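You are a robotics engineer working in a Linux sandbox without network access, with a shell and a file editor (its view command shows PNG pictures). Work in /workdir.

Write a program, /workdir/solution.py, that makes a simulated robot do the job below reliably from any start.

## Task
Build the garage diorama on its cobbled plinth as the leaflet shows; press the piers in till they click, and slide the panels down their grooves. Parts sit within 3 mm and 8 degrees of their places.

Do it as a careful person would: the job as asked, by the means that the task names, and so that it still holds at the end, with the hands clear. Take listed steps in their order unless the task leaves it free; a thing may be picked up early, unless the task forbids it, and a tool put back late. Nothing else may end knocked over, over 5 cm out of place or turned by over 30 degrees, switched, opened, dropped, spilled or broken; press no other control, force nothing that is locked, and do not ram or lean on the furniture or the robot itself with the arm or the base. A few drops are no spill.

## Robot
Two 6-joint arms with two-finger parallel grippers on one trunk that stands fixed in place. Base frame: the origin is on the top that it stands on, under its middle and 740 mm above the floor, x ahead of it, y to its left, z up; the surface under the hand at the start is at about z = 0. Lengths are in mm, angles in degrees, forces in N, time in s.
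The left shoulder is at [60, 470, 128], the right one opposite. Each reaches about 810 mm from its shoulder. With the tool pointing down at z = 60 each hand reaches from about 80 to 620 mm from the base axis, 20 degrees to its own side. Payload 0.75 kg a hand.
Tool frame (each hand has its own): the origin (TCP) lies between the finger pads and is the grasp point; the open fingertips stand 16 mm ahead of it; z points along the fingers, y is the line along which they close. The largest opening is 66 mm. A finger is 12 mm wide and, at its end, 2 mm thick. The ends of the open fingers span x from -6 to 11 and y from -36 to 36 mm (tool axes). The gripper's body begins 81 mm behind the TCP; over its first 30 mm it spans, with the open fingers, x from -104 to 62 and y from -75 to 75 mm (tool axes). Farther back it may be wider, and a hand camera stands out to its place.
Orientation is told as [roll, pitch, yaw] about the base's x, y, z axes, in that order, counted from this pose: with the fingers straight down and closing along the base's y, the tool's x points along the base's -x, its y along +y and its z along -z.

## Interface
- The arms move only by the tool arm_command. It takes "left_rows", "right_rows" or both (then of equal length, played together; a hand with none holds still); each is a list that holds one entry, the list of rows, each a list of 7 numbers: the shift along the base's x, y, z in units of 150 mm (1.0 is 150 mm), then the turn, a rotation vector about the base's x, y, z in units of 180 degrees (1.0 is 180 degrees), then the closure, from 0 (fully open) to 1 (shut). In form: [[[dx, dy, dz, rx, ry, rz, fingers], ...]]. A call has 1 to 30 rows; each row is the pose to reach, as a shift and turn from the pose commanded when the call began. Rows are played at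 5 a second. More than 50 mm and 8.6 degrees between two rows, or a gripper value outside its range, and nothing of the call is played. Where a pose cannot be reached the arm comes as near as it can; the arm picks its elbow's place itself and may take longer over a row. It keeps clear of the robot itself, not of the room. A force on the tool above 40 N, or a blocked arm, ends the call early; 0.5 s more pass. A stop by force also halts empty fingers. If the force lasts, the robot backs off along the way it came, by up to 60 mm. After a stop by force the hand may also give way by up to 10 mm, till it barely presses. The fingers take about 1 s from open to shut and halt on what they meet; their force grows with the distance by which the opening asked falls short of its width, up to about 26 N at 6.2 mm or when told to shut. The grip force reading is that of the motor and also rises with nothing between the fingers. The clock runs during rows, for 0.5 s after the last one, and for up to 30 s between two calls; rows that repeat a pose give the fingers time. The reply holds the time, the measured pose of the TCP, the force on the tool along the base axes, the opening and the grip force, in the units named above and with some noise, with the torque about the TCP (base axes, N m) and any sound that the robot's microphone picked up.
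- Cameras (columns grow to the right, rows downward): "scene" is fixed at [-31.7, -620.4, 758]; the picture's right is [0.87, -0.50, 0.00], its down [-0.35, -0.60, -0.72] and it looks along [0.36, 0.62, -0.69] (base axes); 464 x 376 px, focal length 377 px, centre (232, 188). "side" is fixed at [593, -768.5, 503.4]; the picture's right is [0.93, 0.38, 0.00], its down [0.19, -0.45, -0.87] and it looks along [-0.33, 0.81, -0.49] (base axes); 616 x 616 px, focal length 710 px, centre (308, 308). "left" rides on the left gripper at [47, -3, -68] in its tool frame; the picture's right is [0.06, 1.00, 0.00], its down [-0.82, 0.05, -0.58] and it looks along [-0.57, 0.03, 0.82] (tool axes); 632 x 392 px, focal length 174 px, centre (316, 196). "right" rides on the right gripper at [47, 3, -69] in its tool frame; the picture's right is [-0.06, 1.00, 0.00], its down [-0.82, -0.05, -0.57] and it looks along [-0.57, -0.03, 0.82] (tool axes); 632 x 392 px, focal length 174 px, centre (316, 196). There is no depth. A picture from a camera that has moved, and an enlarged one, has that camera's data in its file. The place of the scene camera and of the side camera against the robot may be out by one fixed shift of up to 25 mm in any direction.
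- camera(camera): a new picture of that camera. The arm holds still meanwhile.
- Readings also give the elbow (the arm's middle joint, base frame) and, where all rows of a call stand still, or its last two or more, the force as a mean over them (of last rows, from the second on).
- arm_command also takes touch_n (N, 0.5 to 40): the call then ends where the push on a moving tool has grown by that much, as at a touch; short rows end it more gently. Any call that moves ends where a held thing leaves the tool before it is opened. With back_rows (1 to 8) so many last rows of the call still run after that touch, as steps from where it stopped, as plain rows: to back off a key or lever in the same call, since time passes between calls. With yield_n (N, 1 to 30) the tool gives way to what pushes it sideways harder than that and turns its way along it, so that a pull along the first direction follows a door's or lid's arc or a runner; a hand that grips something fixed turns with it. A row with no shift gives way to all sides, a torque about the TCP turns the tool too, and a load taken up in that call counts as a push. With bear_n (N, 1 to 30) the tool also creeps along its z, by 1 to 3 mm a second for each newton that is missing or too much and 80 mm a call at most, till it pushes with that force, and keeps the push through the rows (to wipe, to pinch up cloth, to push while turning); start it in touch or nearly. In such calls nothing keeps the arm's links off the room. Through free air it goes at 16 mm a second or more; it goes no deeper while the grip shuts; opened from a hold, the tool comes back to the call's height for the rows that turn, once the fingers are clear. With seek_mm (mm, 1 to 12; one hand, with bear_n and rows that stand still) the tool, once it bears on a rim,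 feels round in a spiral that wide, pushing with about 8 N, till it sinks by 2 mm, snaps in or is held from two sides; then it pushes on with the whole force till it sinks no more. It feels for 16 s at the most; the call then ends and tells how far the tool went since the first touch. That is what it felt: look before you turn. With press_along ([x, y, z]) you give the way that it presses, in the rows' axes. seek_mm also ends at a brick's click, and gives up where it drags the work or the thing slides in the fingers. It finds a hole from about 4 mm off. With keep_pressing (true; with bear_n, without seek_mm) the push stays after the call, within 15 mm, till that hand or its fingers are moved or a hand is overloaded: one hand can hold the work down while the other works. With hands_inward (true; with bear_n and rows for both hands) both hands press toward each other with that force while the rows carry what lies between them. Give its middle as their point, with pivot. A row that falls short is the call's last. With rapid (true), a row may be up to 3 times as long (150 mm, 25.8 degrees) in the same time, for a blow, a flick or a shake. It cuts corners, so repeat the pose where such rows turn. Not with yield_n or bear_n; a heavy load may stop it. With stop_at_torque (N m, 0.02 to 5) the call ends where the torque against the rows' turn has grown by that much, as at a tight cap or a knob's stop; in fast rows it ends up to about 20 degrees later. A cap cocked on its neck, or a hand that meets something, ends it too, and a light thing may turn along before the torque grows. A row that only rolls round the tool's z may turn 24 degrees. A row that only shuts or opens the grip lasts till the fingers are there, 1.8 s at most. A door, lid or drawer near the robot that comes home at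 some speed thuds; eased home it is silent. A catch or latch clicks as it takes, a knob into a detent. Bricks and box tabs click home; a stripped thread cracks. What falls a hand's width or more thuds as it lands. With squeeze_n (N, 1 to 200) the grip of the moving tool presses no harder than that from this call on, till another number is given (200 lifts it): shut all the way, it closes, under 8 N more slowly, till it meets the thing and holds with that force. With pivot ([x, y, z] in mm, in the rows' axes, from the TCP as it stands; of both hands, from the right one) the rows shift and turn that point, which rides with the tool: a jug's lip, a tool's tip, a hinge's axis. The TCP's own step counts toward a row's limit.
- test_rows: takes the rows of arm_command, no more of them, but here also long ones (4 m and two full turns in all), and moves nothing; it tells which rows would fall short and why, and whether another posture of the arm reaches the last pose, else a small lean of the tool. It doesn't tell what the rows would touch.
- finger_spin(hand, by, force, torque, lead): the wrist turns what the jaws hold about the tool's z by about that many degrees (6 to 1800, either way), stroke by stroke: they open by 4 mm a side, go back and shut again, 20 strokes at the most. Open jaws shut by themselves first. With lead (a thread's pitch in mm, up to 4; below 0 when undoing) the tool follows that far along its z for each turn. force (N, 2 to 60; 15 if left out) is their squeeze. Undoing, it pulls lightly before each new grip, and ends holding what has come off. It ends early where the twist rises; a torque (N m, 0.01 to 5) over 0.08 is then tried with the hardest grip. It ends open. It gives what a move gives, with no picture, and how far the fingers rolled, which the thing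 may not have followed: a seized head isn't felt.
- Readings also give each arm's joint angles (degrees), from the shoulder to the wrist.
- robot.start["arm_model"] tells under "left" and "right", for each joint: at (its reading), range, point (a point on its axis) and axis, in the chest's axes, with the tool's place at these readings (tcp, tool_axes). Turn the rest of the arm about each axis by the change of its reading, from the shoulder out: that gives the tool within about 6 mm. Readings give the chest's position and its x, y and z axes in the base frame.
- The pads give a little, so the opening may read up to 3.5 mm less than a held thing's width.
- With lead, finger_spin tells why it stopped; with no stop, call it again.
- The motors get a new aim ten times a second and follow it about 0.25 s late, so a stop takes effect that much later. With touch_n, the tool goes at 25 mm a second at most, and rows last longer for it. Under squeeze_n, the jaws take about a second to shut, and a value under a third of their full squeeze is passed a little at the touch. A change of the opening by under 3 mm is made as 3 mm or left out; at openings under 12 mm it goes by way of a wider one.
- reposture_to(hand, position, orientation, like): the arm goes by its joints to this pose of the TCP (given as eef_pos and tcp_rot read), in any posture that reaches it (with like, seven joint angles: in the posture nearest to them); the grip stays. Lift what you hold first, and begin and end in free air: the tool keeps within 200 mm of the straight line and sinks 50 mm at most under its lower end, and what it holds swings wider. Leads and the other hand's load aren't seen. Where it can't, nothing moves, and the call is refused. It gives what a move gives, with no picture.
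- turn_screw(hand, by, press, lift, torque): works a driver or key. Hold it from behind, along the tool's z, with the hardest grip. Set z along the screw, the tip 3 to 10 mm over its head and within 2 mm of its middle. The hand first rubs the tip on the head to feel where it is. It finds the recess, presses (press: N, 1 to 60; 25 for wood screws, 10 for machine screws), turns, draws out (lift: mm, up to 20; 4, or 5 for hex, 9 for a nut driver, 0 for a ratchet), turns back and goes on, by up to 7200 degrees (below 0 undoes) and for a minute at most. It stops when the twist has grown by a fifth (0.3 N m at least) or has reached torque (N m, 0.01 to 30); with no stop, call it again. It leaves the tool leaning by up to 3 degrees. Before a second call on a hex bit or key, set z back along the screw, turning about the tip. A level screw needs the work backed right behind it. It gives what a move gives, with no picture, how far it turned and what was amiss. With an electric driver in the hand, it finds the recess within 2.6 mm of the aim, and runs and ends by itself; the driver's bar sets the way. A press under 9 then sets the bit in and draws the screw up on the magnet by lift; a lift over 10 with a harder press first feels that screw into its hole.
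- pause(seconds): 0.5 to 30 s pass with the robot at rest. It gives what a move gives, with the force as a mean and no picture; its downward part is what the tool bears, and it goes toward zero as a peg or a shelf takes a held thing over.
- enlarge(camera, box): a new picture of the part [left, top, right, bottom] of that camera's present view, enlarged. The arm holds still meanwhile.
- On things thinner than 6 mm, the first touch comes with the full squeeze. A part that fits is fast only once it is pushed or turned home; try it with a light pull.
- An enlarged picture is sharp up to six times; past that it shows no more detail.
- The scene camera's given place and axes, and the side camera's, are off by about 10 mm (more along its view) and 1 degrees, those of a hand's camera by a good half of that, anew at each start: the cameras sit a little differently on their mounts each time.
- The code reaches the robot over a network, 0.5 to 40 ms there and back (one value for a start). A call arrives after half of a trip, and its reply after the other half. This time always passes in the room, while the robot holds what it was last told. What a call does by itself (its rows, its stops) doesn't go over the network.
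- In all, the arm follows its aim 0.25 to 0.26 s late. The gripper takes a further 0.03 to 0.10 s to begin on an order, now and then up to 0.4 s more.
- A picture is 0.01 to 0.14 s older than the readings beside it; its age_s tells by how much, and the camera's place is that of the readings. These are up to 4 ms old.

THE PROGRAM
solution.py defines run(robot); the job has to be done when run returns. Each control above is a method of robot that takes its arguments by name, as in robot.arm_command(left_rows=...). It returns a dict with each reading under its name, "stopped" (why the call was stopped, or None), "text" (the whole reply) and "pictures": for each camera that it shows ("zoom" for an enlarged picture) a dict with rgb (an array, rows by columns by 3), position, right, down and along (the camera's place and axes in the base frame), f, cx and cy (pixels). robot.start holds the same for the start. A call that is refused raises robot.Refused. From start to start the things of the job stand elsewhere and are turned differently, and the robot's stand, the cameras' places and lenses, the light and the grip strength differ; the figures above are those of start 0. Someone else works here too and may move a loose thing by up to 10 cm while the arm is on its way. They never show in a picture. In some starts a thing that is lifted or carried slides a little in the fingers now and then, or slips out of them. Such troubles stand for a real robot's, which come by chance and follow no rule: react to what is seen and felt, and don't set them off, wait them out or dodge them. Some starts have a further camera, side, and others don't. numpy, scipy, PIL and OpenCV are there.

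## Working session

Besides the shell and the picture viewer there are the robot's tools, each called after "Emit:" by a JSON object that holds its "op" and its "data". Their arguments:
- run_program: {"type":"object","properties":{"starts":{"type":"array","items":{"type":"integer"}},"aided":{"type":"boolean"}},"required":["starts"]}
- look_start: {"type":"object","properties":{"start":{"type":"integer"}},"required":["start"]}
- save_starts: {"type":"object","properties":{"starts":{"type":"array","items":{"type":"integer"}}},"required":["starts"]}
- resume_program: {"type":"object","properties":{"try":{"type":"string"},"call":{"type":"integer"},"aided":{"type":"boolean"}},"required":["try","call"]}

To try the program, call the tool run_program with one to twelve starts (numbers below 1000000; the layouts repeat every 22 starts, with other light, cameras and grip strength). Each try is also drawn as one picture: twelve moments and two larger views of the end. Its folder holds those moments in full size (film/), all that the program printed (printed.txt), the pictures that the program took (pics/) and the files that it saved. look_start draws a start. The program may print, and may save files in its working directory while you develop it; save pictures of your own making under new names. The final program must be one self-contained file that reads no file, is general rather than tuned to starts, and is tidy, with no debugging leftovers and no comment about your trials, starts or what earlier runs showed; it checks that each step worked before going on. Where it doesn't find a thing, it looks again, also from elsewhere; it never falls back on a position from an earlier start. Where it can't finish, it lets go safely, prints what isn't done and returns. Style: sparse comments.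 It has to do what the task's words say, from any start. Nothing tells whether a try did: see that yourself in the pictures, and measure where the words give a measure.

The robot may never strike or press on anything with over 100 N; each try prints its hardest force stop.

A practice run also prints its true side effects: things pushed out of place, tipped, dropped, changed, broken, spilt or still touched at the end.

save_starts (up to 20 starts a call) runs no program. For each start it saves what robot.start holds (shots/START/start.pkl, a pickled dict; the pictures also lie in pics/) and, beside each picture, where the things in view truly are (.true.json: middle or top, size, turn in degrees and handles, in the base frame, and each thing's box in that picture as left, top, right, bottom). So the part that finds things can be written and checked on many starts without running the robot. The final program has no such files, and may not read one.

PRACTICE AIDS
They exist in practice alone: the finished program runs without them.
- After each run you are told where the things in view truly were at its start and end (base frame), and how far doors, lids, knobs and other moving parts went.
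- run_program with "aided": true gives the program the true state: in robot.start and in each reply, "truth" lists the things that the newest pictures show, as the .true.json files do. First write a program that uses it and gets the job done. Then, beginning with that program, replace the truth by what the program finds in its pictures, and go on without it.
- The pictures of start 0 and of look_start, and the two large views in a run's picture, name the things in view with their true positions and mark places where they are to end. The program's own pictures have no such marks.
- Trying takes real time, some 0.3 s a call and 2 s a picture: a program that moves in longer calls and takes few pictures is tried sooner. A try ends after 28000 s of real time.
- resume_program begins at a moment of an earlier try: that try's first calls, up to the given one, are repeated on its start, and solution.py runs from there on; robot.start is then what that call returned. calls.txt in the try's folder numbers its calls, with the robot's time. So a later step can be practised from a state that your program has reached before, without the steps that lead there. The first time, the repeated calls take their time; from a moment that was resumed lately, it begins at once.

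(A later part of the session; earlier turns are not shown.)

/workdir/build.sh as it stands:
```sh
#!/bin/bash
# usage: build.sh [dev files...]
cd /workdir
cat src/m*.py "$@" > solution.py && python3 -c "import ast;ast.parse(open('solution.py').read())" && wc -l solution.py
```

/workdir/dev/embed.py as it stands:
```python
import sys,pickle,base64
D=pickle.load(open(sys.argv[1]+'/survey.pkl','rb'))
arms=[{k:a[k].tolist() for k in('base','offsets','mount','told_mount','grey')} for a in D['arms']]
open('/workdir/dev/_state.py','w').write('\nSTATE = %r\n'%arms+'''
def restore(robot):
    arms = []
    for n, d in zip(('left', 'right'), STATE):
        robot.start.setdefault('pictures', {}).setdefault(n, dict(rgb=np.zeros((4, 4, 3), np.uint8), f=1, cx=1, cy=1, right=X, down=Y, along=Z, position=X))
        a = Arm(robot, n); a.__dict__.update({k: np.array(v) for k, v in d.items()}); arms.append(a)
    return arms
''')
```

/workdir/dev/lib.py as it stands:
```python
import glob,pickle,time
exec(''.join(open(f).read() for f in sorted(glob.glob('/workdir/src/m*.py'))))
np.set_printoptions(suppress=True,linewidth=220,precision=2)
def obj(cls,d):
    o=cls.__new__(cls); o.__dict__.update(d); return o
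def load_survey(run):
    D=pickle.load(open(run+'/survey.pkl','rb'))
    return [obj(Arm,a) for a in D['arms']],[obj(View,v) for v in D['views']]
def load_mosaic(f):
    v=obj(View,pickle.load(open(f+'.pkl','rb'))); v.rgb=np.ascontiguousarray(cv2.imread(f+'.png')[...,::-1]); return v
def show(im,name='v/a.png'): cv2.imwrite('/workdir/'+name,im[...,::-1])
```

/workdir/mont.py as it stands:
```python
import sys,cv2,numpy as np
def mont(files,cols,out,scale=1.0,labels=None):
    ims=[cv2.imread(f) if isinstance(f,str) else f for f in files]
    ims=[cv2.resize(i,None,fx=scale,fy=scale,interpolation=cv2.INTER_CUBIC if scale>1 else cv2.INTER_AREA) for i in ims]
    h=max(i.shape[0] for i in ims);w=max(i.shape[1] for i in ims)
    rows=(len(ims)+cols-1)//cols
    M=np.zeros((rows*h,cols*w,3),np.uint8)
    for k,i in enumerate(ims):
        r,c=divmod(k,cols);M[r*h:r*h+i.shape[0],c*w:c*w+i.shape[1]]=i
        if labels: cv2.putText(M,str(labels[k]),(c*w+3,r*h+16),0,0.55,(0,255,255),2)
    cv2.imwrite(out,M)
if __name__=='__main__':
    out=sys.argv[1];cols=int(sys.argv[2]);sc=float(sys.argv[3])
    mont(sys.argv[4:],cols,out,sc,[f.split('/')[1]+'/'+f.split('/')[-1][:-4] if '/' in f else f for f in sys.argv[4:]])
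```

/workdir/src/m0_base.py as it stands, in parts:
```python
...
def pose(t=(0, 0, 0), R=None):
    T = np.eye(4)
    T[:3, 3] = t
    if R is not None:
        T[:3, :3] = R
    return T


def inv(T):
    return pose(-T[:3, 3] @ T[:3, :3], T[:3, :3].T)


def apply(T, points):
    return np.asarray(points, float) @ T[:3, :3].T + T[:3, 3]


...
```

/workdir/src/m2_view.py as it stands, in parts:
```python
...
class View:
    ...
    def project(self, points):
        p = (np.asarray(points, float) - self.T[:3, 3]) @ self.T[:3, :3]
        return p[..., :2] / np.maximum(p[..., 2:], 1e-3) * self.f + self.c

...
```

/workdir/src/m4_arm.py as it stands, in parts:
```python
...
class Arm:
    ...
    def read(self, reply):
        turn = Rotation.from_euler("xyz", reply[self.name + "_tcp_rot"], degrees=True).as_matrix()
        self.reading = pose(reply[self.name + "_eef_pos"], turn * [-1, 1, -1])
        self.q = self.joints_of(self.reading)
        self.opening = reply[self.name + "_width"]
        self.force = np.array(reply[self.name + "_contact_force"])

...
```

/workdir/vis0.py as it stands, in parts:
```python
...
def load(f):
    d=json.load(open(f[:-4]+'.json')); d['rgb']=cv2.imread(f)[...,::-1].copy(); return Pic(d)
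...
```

Emit:
{"op": "resume_program", "data": {"try": "011_start2", "call": 62}}

```text
start 2: the program ran to its end; ended at 626 s after 535 calls; force stops 1, the hardest at 42 N; side effects: garage front is still touched; picture: runs/012_start2/film.png
truly, at the start (base frame, mm): long window panel middle [475.0, 370.0, 39.0], turned -90.0 degrees; garage door panel middle [400.0, 370.0, 39.0], turned -90.0 degrees; short window panel middle [475.0, 243.0, 39.0], turned -90.0 degrees; short window panel middle [400.0, 243.0, 39.0], turned -90.0 degrees; low yard panel middle [315.0, 370.0, 23.0], turned -90.0 degrees; low yard panel middle [315.0, 250.0, 23.0], turned -90.0 degrees; slate roof middle [440.0, -290.0, 28.0], turned -90.0 degrees; brick chimney middle [444.0, -387.0, 22.0], turned -87.0 degrees; petrol dispenser middle [325.0, -275.0, 36.0], turned -90.0 degrees; street lantern post middle [325.0, -345.0, 58.0], turned -90.0 degrees; blue oil drum middle [210.0, -357.0, 18.0], turned 131.0 degrees; blue oil drum middle [283.0, -187.0, 18.0], turned -85.0 degrees; tall brick pier middle [243.0, 155.0, 43.0], turned -90.0 degrees; tall brick pier middle [243.0, 99.0, 43.0], turned -90.0 degrees; tall brick pier middle [243.0, 43.0, 43.0], turned -90.0 degrees; tall brick pier middle [243.0, -13.0, 43.0], turned -90.0 degrees
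truly, at the end (base frame, mm): long window panel middle [475.0, 370.0, 39.0], turned -90.0 degrees; garage door panel middle [166.0, 405.0, 51.0], turned -8.0 degrees; short window panel middle [475.0, 243.0, 39.0], turned -90.0 degrees; short window panel middle [232.0, 496.0, 34.0], turned 0.0 degrees; low yard panel middle [315.0, 370.0, 23.0], turned -90.0 degrees; low yard panel middle [332.0, 496.0, 18.0], turned 0.0 degrees; slate roof middle [440.0, -286.0, 28.0], turned -90.0 degrees; brick chimney middle [154.0, -308.0, 17.0], turned -89.0 degrees; petrol dispenser middle [156.0, -187.0, 31.0], turned -89.0 degrees; street lantern post middle [156.0, -248.0, 53.0], turned -91.0 degrees; blue oil drum middle [210.0, -357.0, 18.0], turned 131.0 degrees; blue oil drum middle [235.0, -238.0, 18.0], turned -83.0 degrees; tall brick pier middle [163.0, 316.0, 38.0], turned 0.0 degrees; tall brick pier middle [243.0, 99.0, 43.0], turned -90.0 degrees; tall brick pier middle [243.0, 43.0, 43.0], turned -90.0 degrees; tall brick pier middle [243.0, -13.0, 43.0], turned -90.0 degrees
pier 15.0 [-0.01 -0.36  0.52]
door 2.8 [ 0.   -0.5   0.31]
window 2.8 [-0.42  0.09  0.16]
yard 2.8 [ 0.17 -0.27  0.87]
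pump 17.0 [-0.25 -0.52 -0.78]
unreachable right [-40. -20. 230.]
unreachable right [-40. -20. 230.]
lantern 2.8 [-0.23 -0.23 -0.23]
unreachable right [-40. -20. 230.]
unreachable right [-40. -20. 230.]
chimney 12.0 [0.11 0.19 0.63]
unreachable right [-40. -20. 230.]
unreachable right [-40. -20. 230.]
drum 15.0 [-1.19  0.04  0.35]
unreachable right [-40. -20. 230.]
unreachable right [-40. -20. 230.]
[6, 0, 12, 11, 3, 2, 10, 7]
```

```bash
cd /workdir && python3 - <<'E'
import pickle
L=pickle.load(open('runs/012_start2/log.pkl','rb'))
for e in L:
    if e['reply'].get('stopped'): print(e['n'],e['reply']['stopped'],e['reply']['left_eef_pos'],e['reply']['right_eef_pos'],list(e['args']),e['reply']['text'][:300])
E
cd runs/012_start2; python3 ../../mont.py ../../v/a.png 3 0.8 pier_0_3.png pier_0_6.png pier_1_6.png pier_2_3.png pier_2_6.png door_0_3.png door_1_3.png door_1_6.png door_2_3.png
```

```text
272 stopped in row 7 (left hand): the force on the tool passed its limit at 42 N (the readings are from after the stop); the commanded pose is now the measured one [169.7, 419.2, 128.6] [297.2, -212.1, 236.4] ['left_rows'] time: 323.0
left_eef_pos: [169.7, 419.2, 128.6]
left_tcp_rot: [1.1, -6.0, 0.3]
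left_contact_force: [4.1, -1.4, -1.8]
left_ft_torque: [-0.18, -0.45, -0.01]
left_width: 2.8
left_grip_force: 33.1
left_joint angles: [31.5, -50.4, 0.0, 147.6, -4.1, 78.3, 32.5]
left_elbow: [-104.9, 571.1, 365.0]
left hand
```

View /workdir/v/a.png

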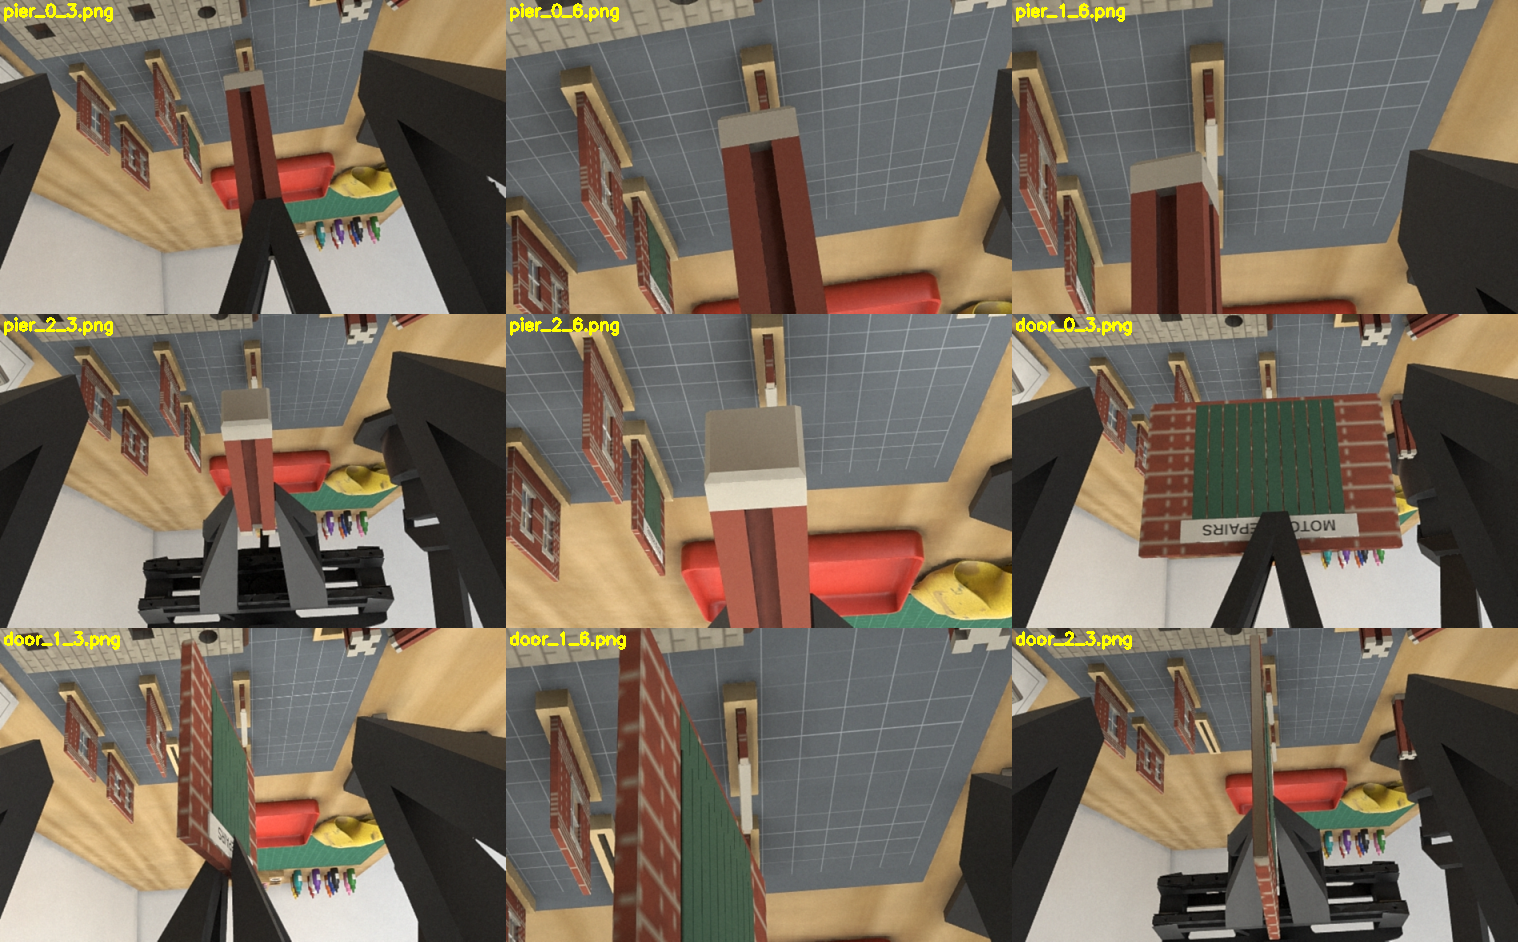

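```bash
cd /workdir && cat >> dev/lib.py <<'E'
def rect(v,O,U,V,ur,vr,s=10,tick=5,label=''):
    """plane O+u U+v V, u to the right, v up"""
    u=np.arange(ur[0]*s,ur[1]*s+1)/s; w=np.arange(vr[1]*s,vr[0]*s-1,-1)/s
    Pn=np.array(O,float)+u[None,:,None]*np.array(U,float)+w[:,None,None]*np.array(V,float)
    uv=v.project(Pn).astype(np.float32); im=cv2.remap(v.rgb,uv[...,0],uv[...,1],cv2.INTER_CUBIC)
    im=cv2.copyMakeBorder(im,14,16,26,4,cv2.BORDER_CONSTANT,value=(255,255,255)); F=cv2.FONT_HERSHEY_SIMPLEX
    for a in range(int(np.ceil(ur[0])),int(ur[1])+1):
        x=int(round((a-ur[0])*s))+26
        if a%tick==0: cv2.putText(im,str(a),(x-8,im.shape[0]-1),F,.33,(0,0,0))
        if a%tick==0 or s>=6: im[-16:-16+(6 if a%tick==0 else 3),x]=0
        if a%tick==0:
            for b in range(int(np.ceil(vr[0]/tick))*tick,int(vr[1])+1,tick):
                y=int(round((vr[1]-b)*s))+14; im[y-1:y+2,x]=(0,255,255); im[y,x-1:x+2]=(0,255,255)
    for b in range(int(np.ceil(vr[0])),int(vr[1])+1):
        y=int(round((vr[1]-b)*s))+14
        if b%tick==0: cv2.putText(im,str(b),(0,y+3),F,.3,(0,0,0))
        if b%tick==0 or s>=6: im[y,26-(5 if b%tick==0 else 2):26]=0
    cv2.putText(im,label,(28,11),F,.4,(200,0,0)); return im
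def tile(ims,W=1560):
    rows=[[]]
    for im in ims:
        if sum(i.shape[1] for i in rows[-1])+im.shape[1]>W: rows.append([])
        rows[-1].append(im)
    out=[]
    for r in rows:
        h=max(i.shape[0] for i in r); R=np.hstack([np.pad(i,((0,h-i.shape[0]),(0,0),(0,0)),constant_values=255) for i in r]); out.append(R)
    w=max(o.shape[1] for o in out)
    return np.vstack([np.pad(o,((0,0),(0,w-o.shape[1]),(0,0)),constant_values=255) for o in out])
def prect(v,T,O,U,V,*a,**k): return rect(v,apply(T,O),T[:3,:3]@np.array(U,float),T[:3,:3]@np.array(V,float),*a,**k)
E
cat > dev/g1.py <<'E'
exec(open('dev/lib.py').read())
D='runs/012_start2/'
def held(n,T0):
    v=load_mosaic(D+n); return v,v.holder@inv(v.grasp)@T0
ims=[]
T0=pose([-112,140,5])
v,T=held('pier_0_6',T0); print(inv(T)@v.T[:,3]); ims.append(prect(v,T,[-8,0,0],Y,Z,(-11,11),(-3,18),16,label='pier side'))
v,T=held('pier_2_6',T0); print(inv(T)@v.T[:,3]); ims.append(prect(v,T,[0,0,0],X,Y,(-11,11),(-11,11),16,label='pier bottom'))
v=load_mosaic(D+'g03'); print(v.T[:3,3]); ims.append(rect(v,[-112,84,81],X,Y,(-11,11),(-11,11),16,label='pier top'))
v=load_mosaic(D+'g04'); print(v.T[:3,3]); ims.append(rect(v,[-120,84,5],Y,Z,(-11,11),(60,81),16,label='pier side top'))
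T0=pose([45,355,5])
v,T=held('door_0_3',T0); print(inv(T)@v.T[:,3]); ims.append(prect(v,T,[-2,0,0],Y,Z,(-54,54),(-4,72),7,label='door'))
v,T=held('door_0_6',T0); ims.append(prect(v,T,[-2,0,0],Y,Z,(-54,-36),(-3,14),16,label='door corner'))
v,T=held('door_1_6',T0); print(inv(T)@v.T[:,3]); ims.append(prect(v,T,[0,50*np.sign((inv(T)@v.T[:,3])[1]),0],X,Z,(-6,6),(-3,20),16,label='door end'))
show(tile(ims))
E
python3 dev/g1.py
```

```text
[-153.55    2.56  100.23    1.  ]
[ -4.43 -97.62 -94.82   1.  ]
[-134.22  114.65  173.34]
[-241.25  114.17  104.89]
[-157.28    4.67  102.36    1.  ]
[ -23.56 -146.31   99.9     1.  ]
```

View /workdir/v/a.png

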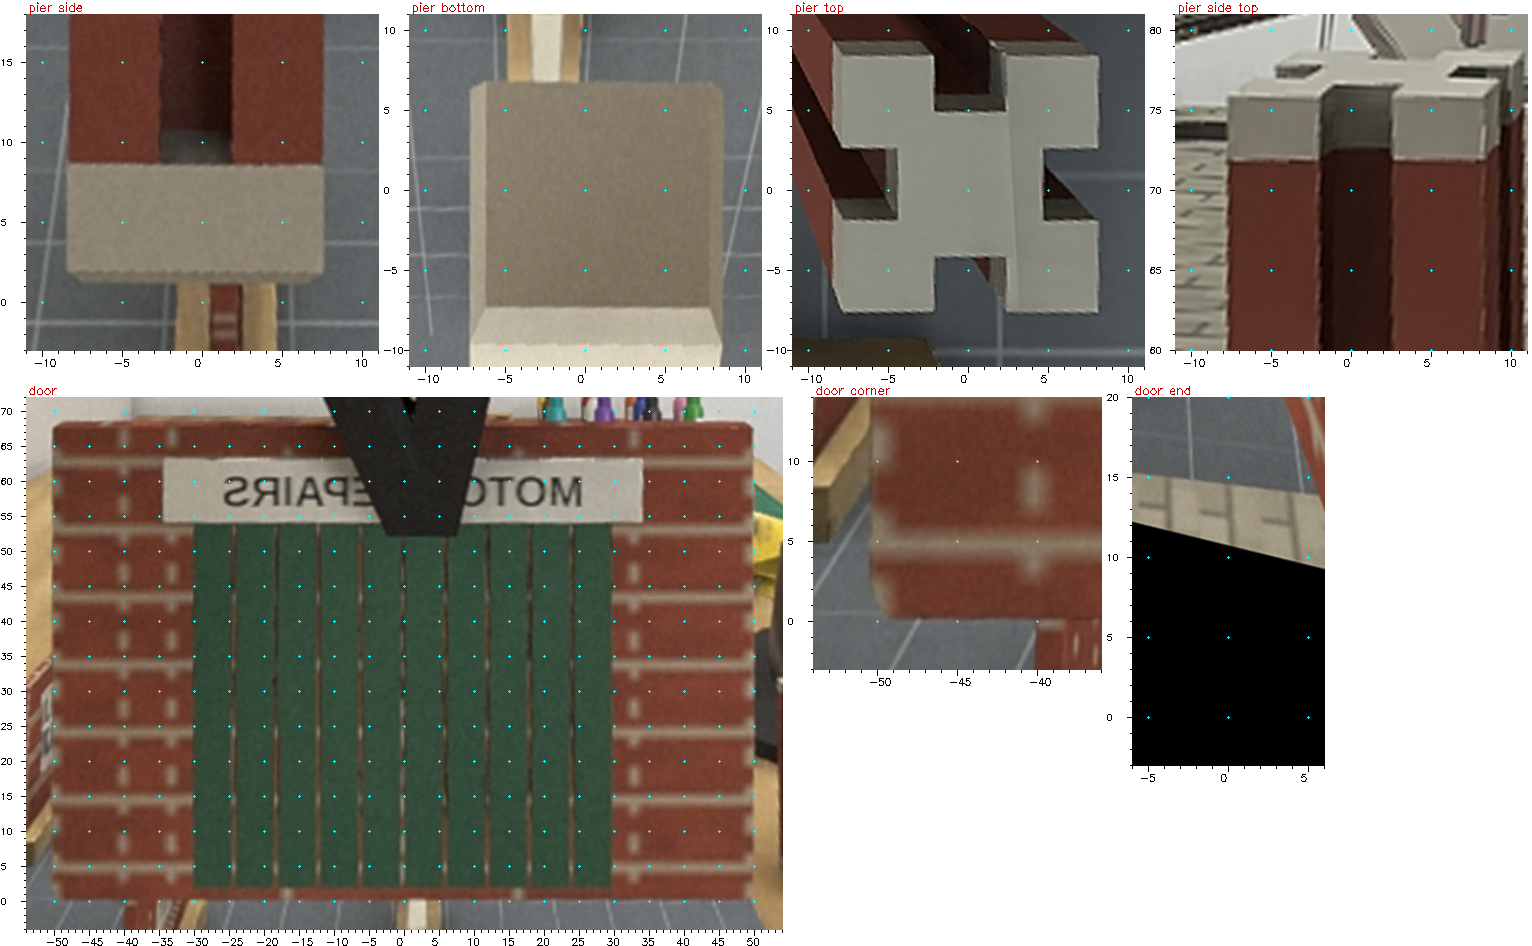

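```bash
cd /workdir && cat > dev/g1.py <<'E'
exec(open('dev/lib.py').read())
D='runs/012_start2/'
def held(n,T0):
    v=load_mosaic(D+n); return v,v.holder@inv(v.grasp)@T0
ims=[]
T0=pose([45,355,5])
v,T=held('door_2_6',T0); print(inv(T)@v.T[:,3]); ims.append(prect(v,T,[0,0,0],X,Y,(-6,6),(-15,15),12,label='door bottom'))
v,T=held('door_1_3',T0); print(inv(T)@v.T[:,3]); ims.append(prect(v,T,[0,-50,0],X,Z,(-7,7),(-3,27),12,label='door end'))
T0=pose([45,228,5])
v,T=held('window_1_3',T0); ims.append(prect(v,T,[0,-35,0],X,Z,(-7,7),(-3,27),12,label='win end'))
v,T=held('window_2_3',T0); ims.append(prect(v,T,[0,0,0],X,Y,(-6,6),(-40,-10),12,label='win bottom'))
v,T=held('window_0_3',T0); ims.append(prect(v,T,[-2,0,0],Y,Z,(-39,39),(-4,72),6,label='win'))
T0=pose([-40,235,5])
v,T=held('yard_0_3',T0); ims.append(prect(v,T,[-2,0,0],Y,Z,(-39,39),(-4,42),9,label='yard'))
v,T=held('yard_1_6',T0); ims.append(prect(v,T,[0,-35,0],X,Z,(-7,7),(-3,42),9,label='yard end'))
v,T=held('yard_1_3',T0); ims.append(prect(v,T,[0,-35,0],X,Z,(-7,7),(-3,42),9,label='yard end'))
v=load_mosaic(D+'g05'); print(v.T[:3,3]); ims.append(rect(v,[-40,235,41],X,Y,(-10,10),(-42,42),5,label='yard top'))
ims.append(rect(v,[-40,235,9],X,Y,(-15,15),(-48,48),4.5,label='stand z9'))
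show(tile(ims))
E
python3 dev/g1.py; cd runs/012_start2; python3 ../../mont.py ../../v/b.png 4 0.6 pump_2_3.png pump_2_6.png lantern_2_3.png lantern_2_6.png chimney_2_6.png drum_2_6.png window_2_6.png yard_2_6.png
```

```text
[ -6.81 -99.64 -96.35   1.  ]
[ -23.67 -146.29   99.9     1.  ]
[-39.64 218.23 165.46]
```

View /workdir/v/a.png

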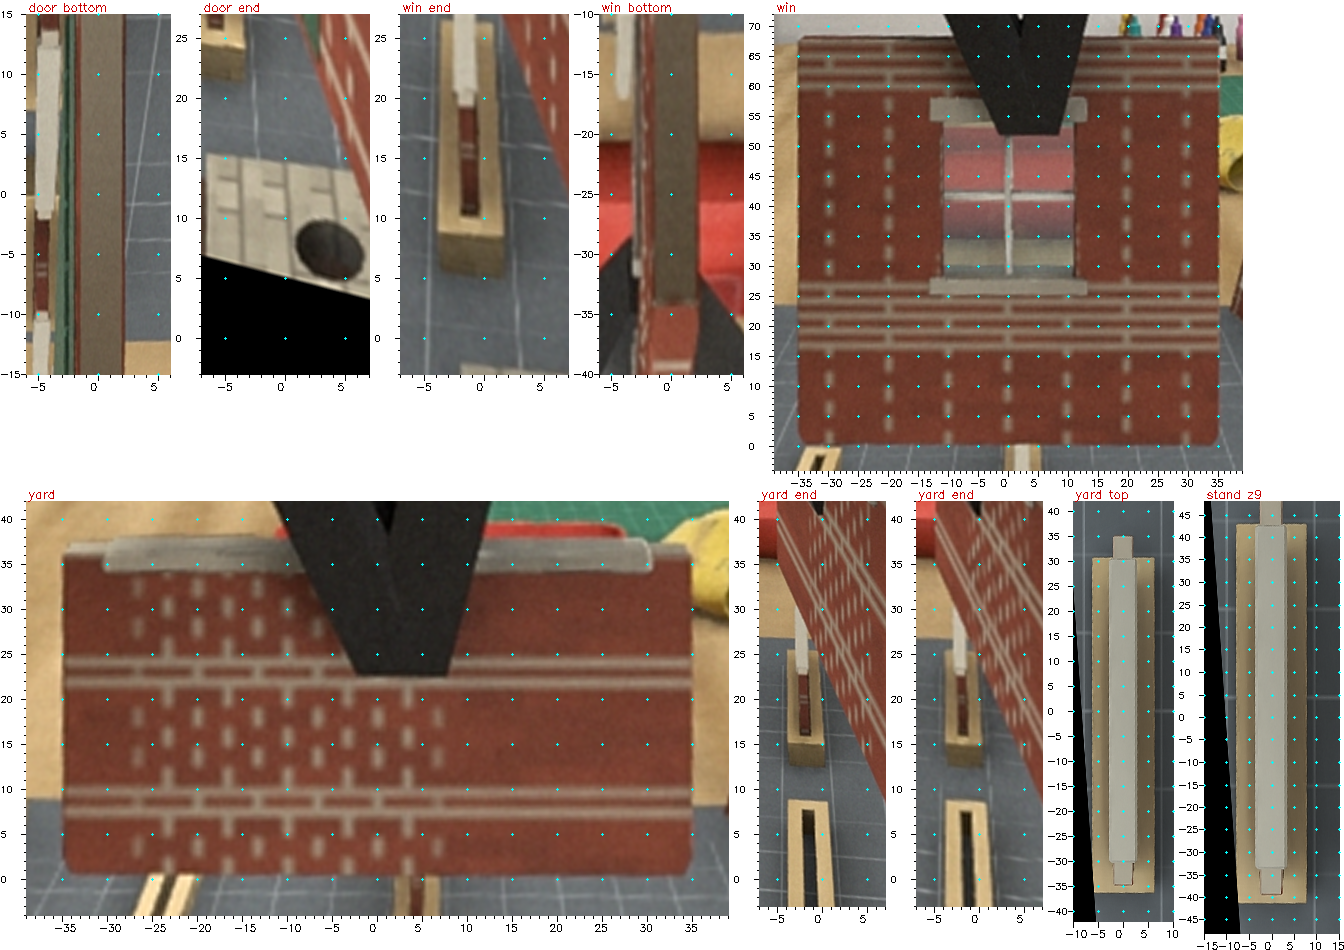

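View /workdir/v/b.png

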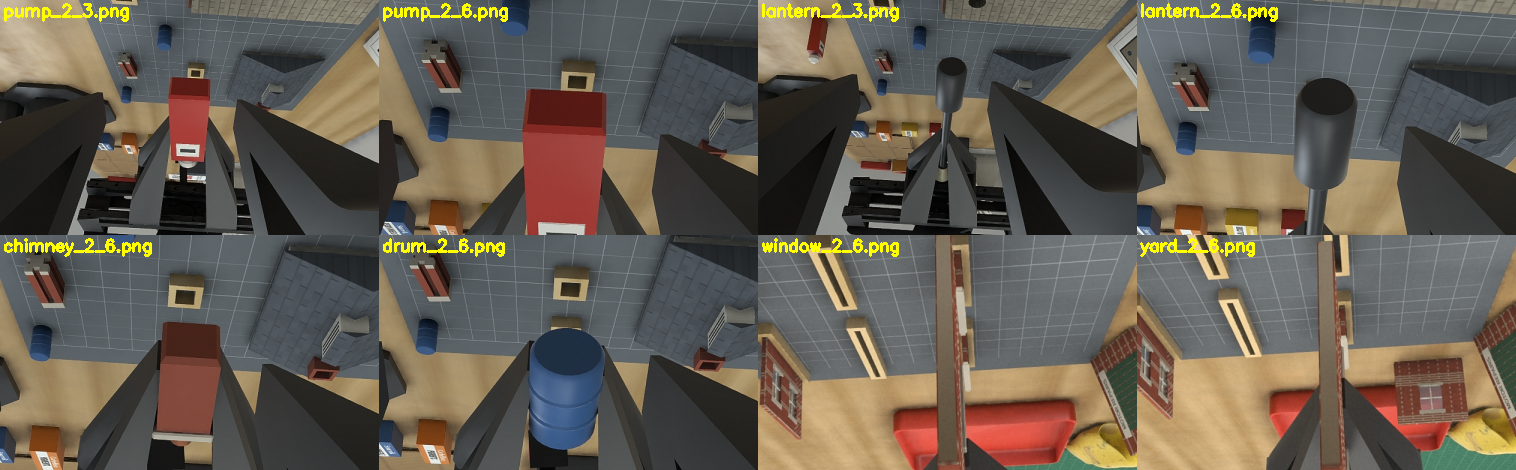

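```bash
cd /workdir && cat > dev/g1.py <<'E'
exec(open('dev/lib.py').read())
D='runs/012_start2/'
ims=[]
for n in ('g00','g01','g02','g07','g08','g09'):
    v=load_mosaic(D+n); print(n,v.T[:3,3]); ims.append(rect(v,[43,0,25],X,Y,(-100,100),(-155,155),2.4,tick=20,label=n))
show(tile(ims[:1]+ims[2:4]+ims[5:6],2200)[:,:1600])
ims=[]
v=load_mosaic(D+'g10'); ims.append(cv2.resize(v.rgb[:784],None,fx=.4,fy=.4,interpolation=cv2.INTER_AREA))
for n in('g06','g11','g12','g13','g14'): v=load_mosaic(D+n); ims.append(cv2.resize(v.rgb[:784],None,fx=.4,fy=.4,interpolation=cv2.INTER_AREA))
show(tile(ims),'v/b.png')
E
python3 dev/g1.py
```

```text
g00 [ 53.5  130.24 130.65]
g01 [ 20.15  83.33 123.46]
g02 [-16.7  132.29 131.97]
g07 [ 44.28 -99.34 129.54]
g08 [ 16.68 -61.95 120.25]
g09 [-10.69 -90.2  130.54]
```

View /workdir/v/a.png

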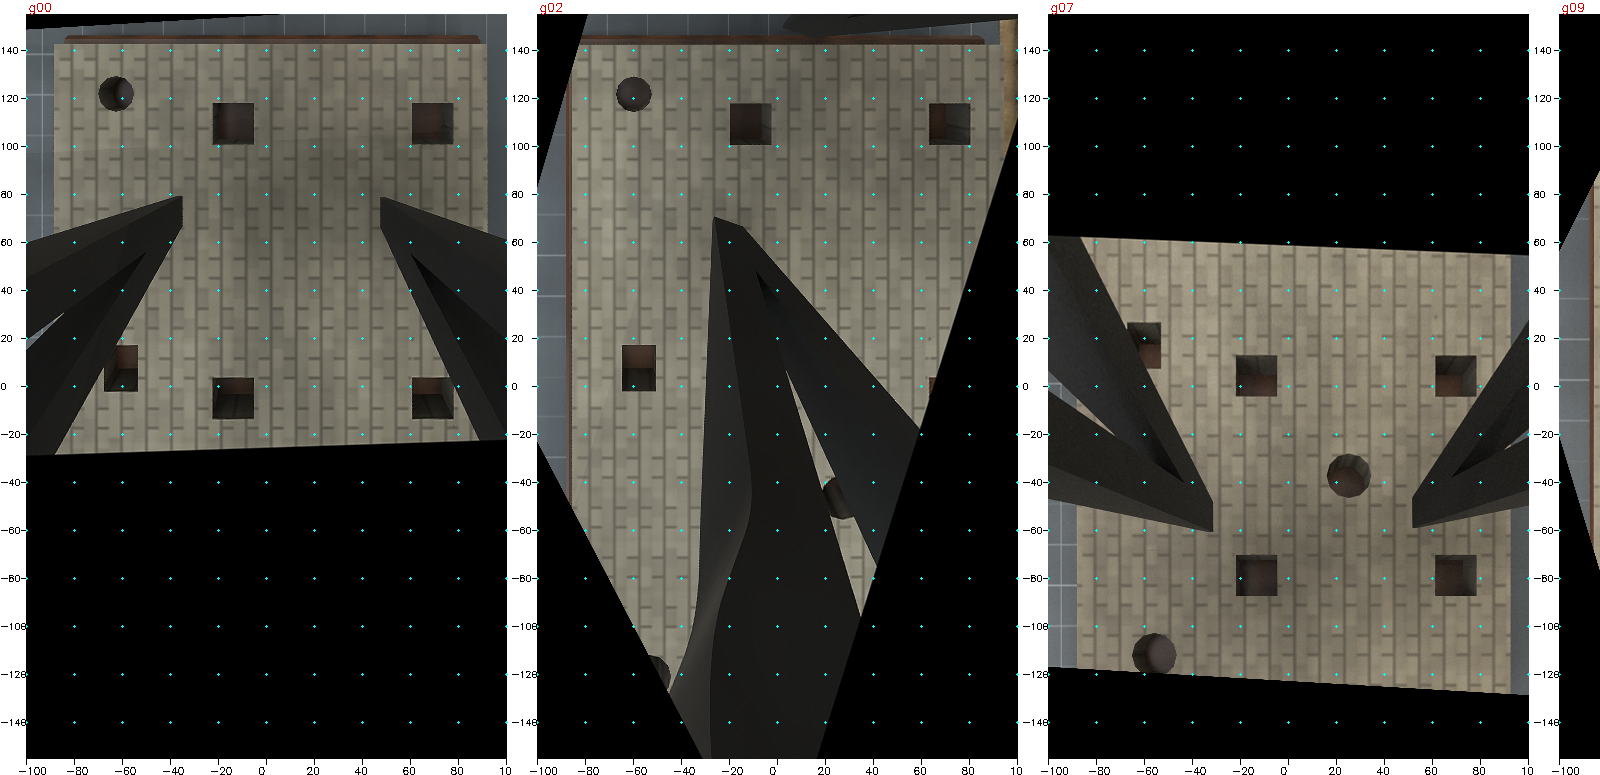

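View /workdir/v/b.png

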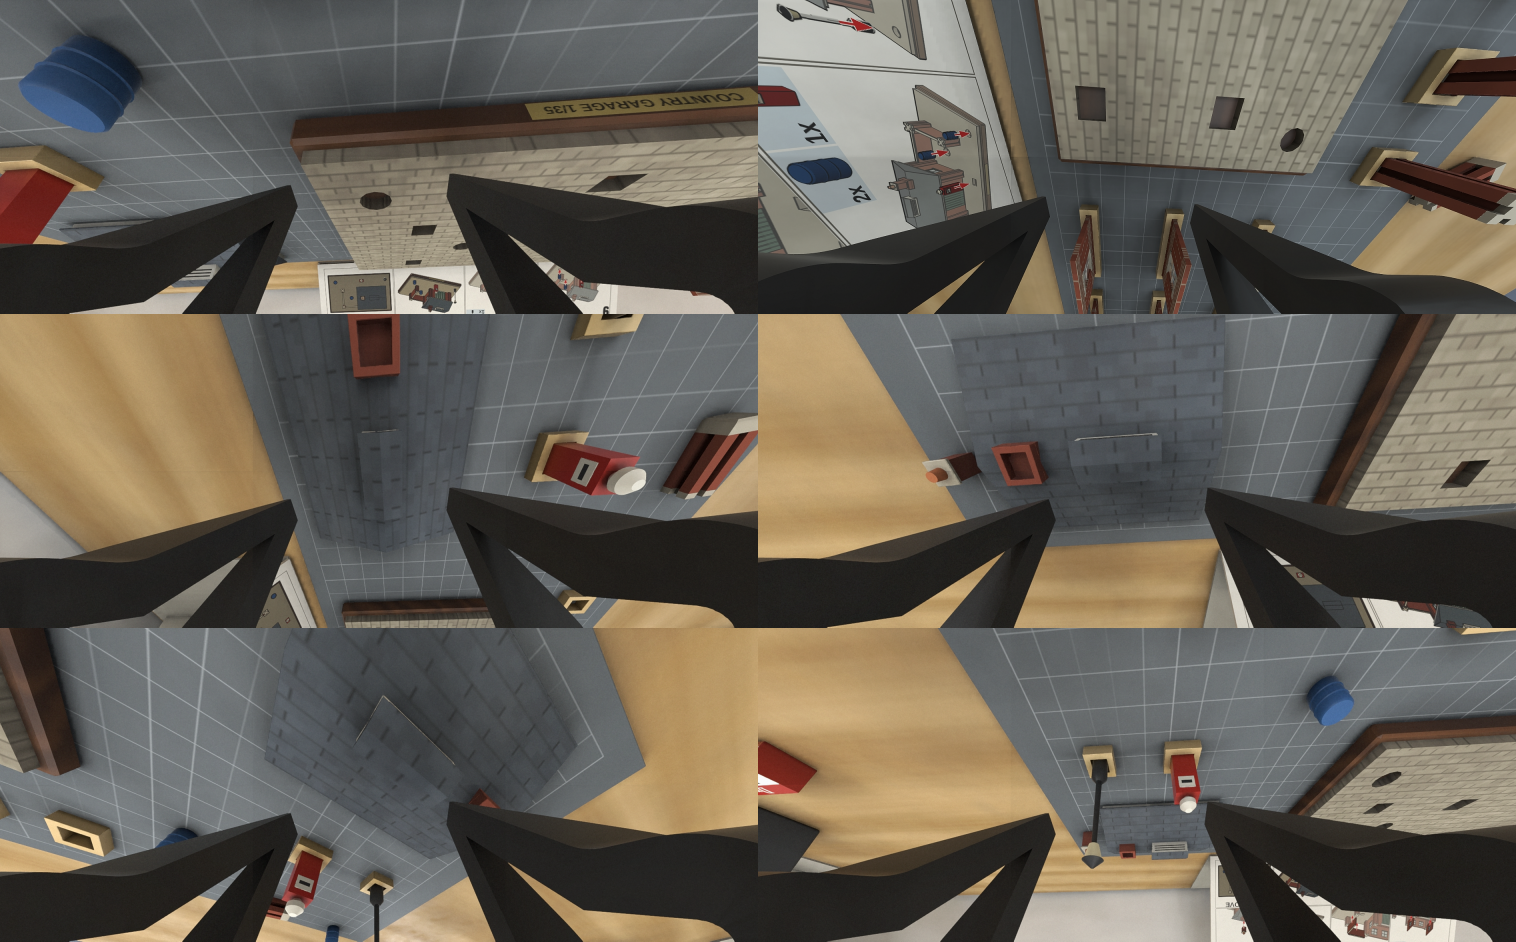

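```bash
cd /workdir && cat > dev/g1.py <<'E'
exec(open('dev/lib.py').read())
D='runs/012_start2/'
V={n:load_mosaic(D+n) for n in ('g00','g01','g02','g07','g08','g09','g10','g15')}
ims=[]
for lab,c,ns in (('back left',(111,112),('g00','g02')),('front left',(29,112),('g00','g02')),('back mid',(111,0),('g00','g07')),('front mid',(29,0),('g00','g07')),('back right',(111,-82),('g07','g09')),('front right',(29,-82),('g07','g09')),
   ('drum',(67,-40),('g07','g09')),('drum2',(-11,-112),('g08','g09')),('pump',(-15,12),('g02','g08')),('lantern',(-17,122),('g00','g02'))):
    for n in ns: ims.append(rect(V[n],[0,0,29],X,Y,(c[0]-12,c[0]+12),(c[1]-12,c[1]+12),9,label=lab+' '+n))
ims.append(rect(V['g00'],[0,0,29],X,Y,(-55,-31),(134,158),9,label='corner'))
ims.append(rect(V['g00'],[0,0,29],X,Y,(120,144),(134,158),9,label='corner'))
ims.append(rect(V['g09'],[0,0,29],X,Y,(-55,-31),(-156,-132),9,label='corner'))
ims.append(rect(V['g10'],[-47,0,0],Y,Z,(-156,-132),(3,33),7,label='front x=-47'))
show(tile(ims))
E
python3 dev/g1.py
```

```text
(no output)
```

View /workdir/v/a.png

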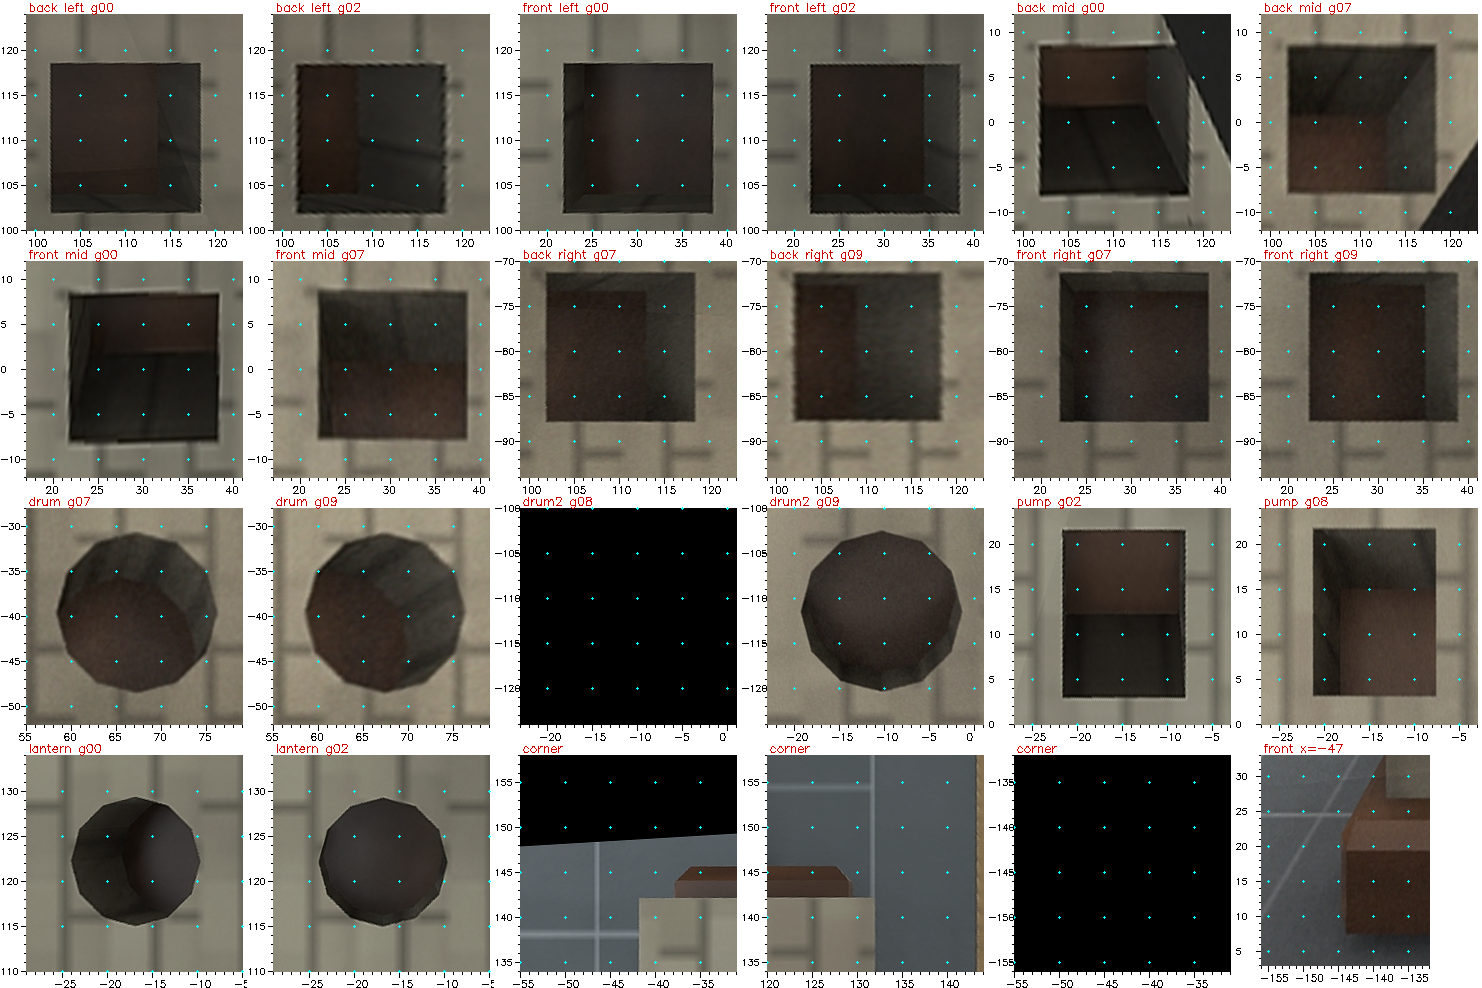

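```bash
cd /workdir
cat > dev/g1.py <<'E'
exec(open('dev/lib.py').read())
D='runs/012_start2/'
V={n:load_mosaic(D+n) for n in ('g10','g11','g12','g13','g14','g15')}
for n,v in V.items(): print(n,v.T[:3,3])
def gam(im): return (255*(np.clip(im/190.,0,1))**.8).astype(np.uint8)
ims=[]
for n in ('g11','g12'): ims.append(gam(rect(V[n],[85,-305,48],X,Y,(-16,16),(-62,32),6,label=n+' z48')))
for n in ('g11','g12'): ims.append(gam(rect(V[n],[85,-305,42],X,Y,(-16,16),(-62,-28),7,label=n+' z42')))
for n in ('g12',): ims.append(gam(rect(V[n],[85,-305,11],X,Y,(-65,65),(-80,80),3.5,tick=10,label=n+' z11')))
v=V['g14']; ims.append(gam(rect(v,[-36.5,-290,5],-Y,Z,(-15,15),(0,66),5,label='pump front')))
ims.append(gam(rect(v,[-30,-360,5],-Y,Z,(-15,15),(0,110),3.5,label='lantern')))
ims.append(gam(rect(V['g15'],[85,-236,5],X,Z,(-62,62),(-3,50),6,label='roof end')))
show(tile(ims))
E
python3 dev/g1.py
```

```text
g10 [-107.99 -105.37   94.2 ]
g11 [  83.72 -327.91  160.72]
g12 [  59.56 -280.67  160.89]
g13 [ 104.44 -260.6   138.89]
g14 [-157.29 -322.77  166.81]
g15 [  25.78 -110.48  131.04]
```

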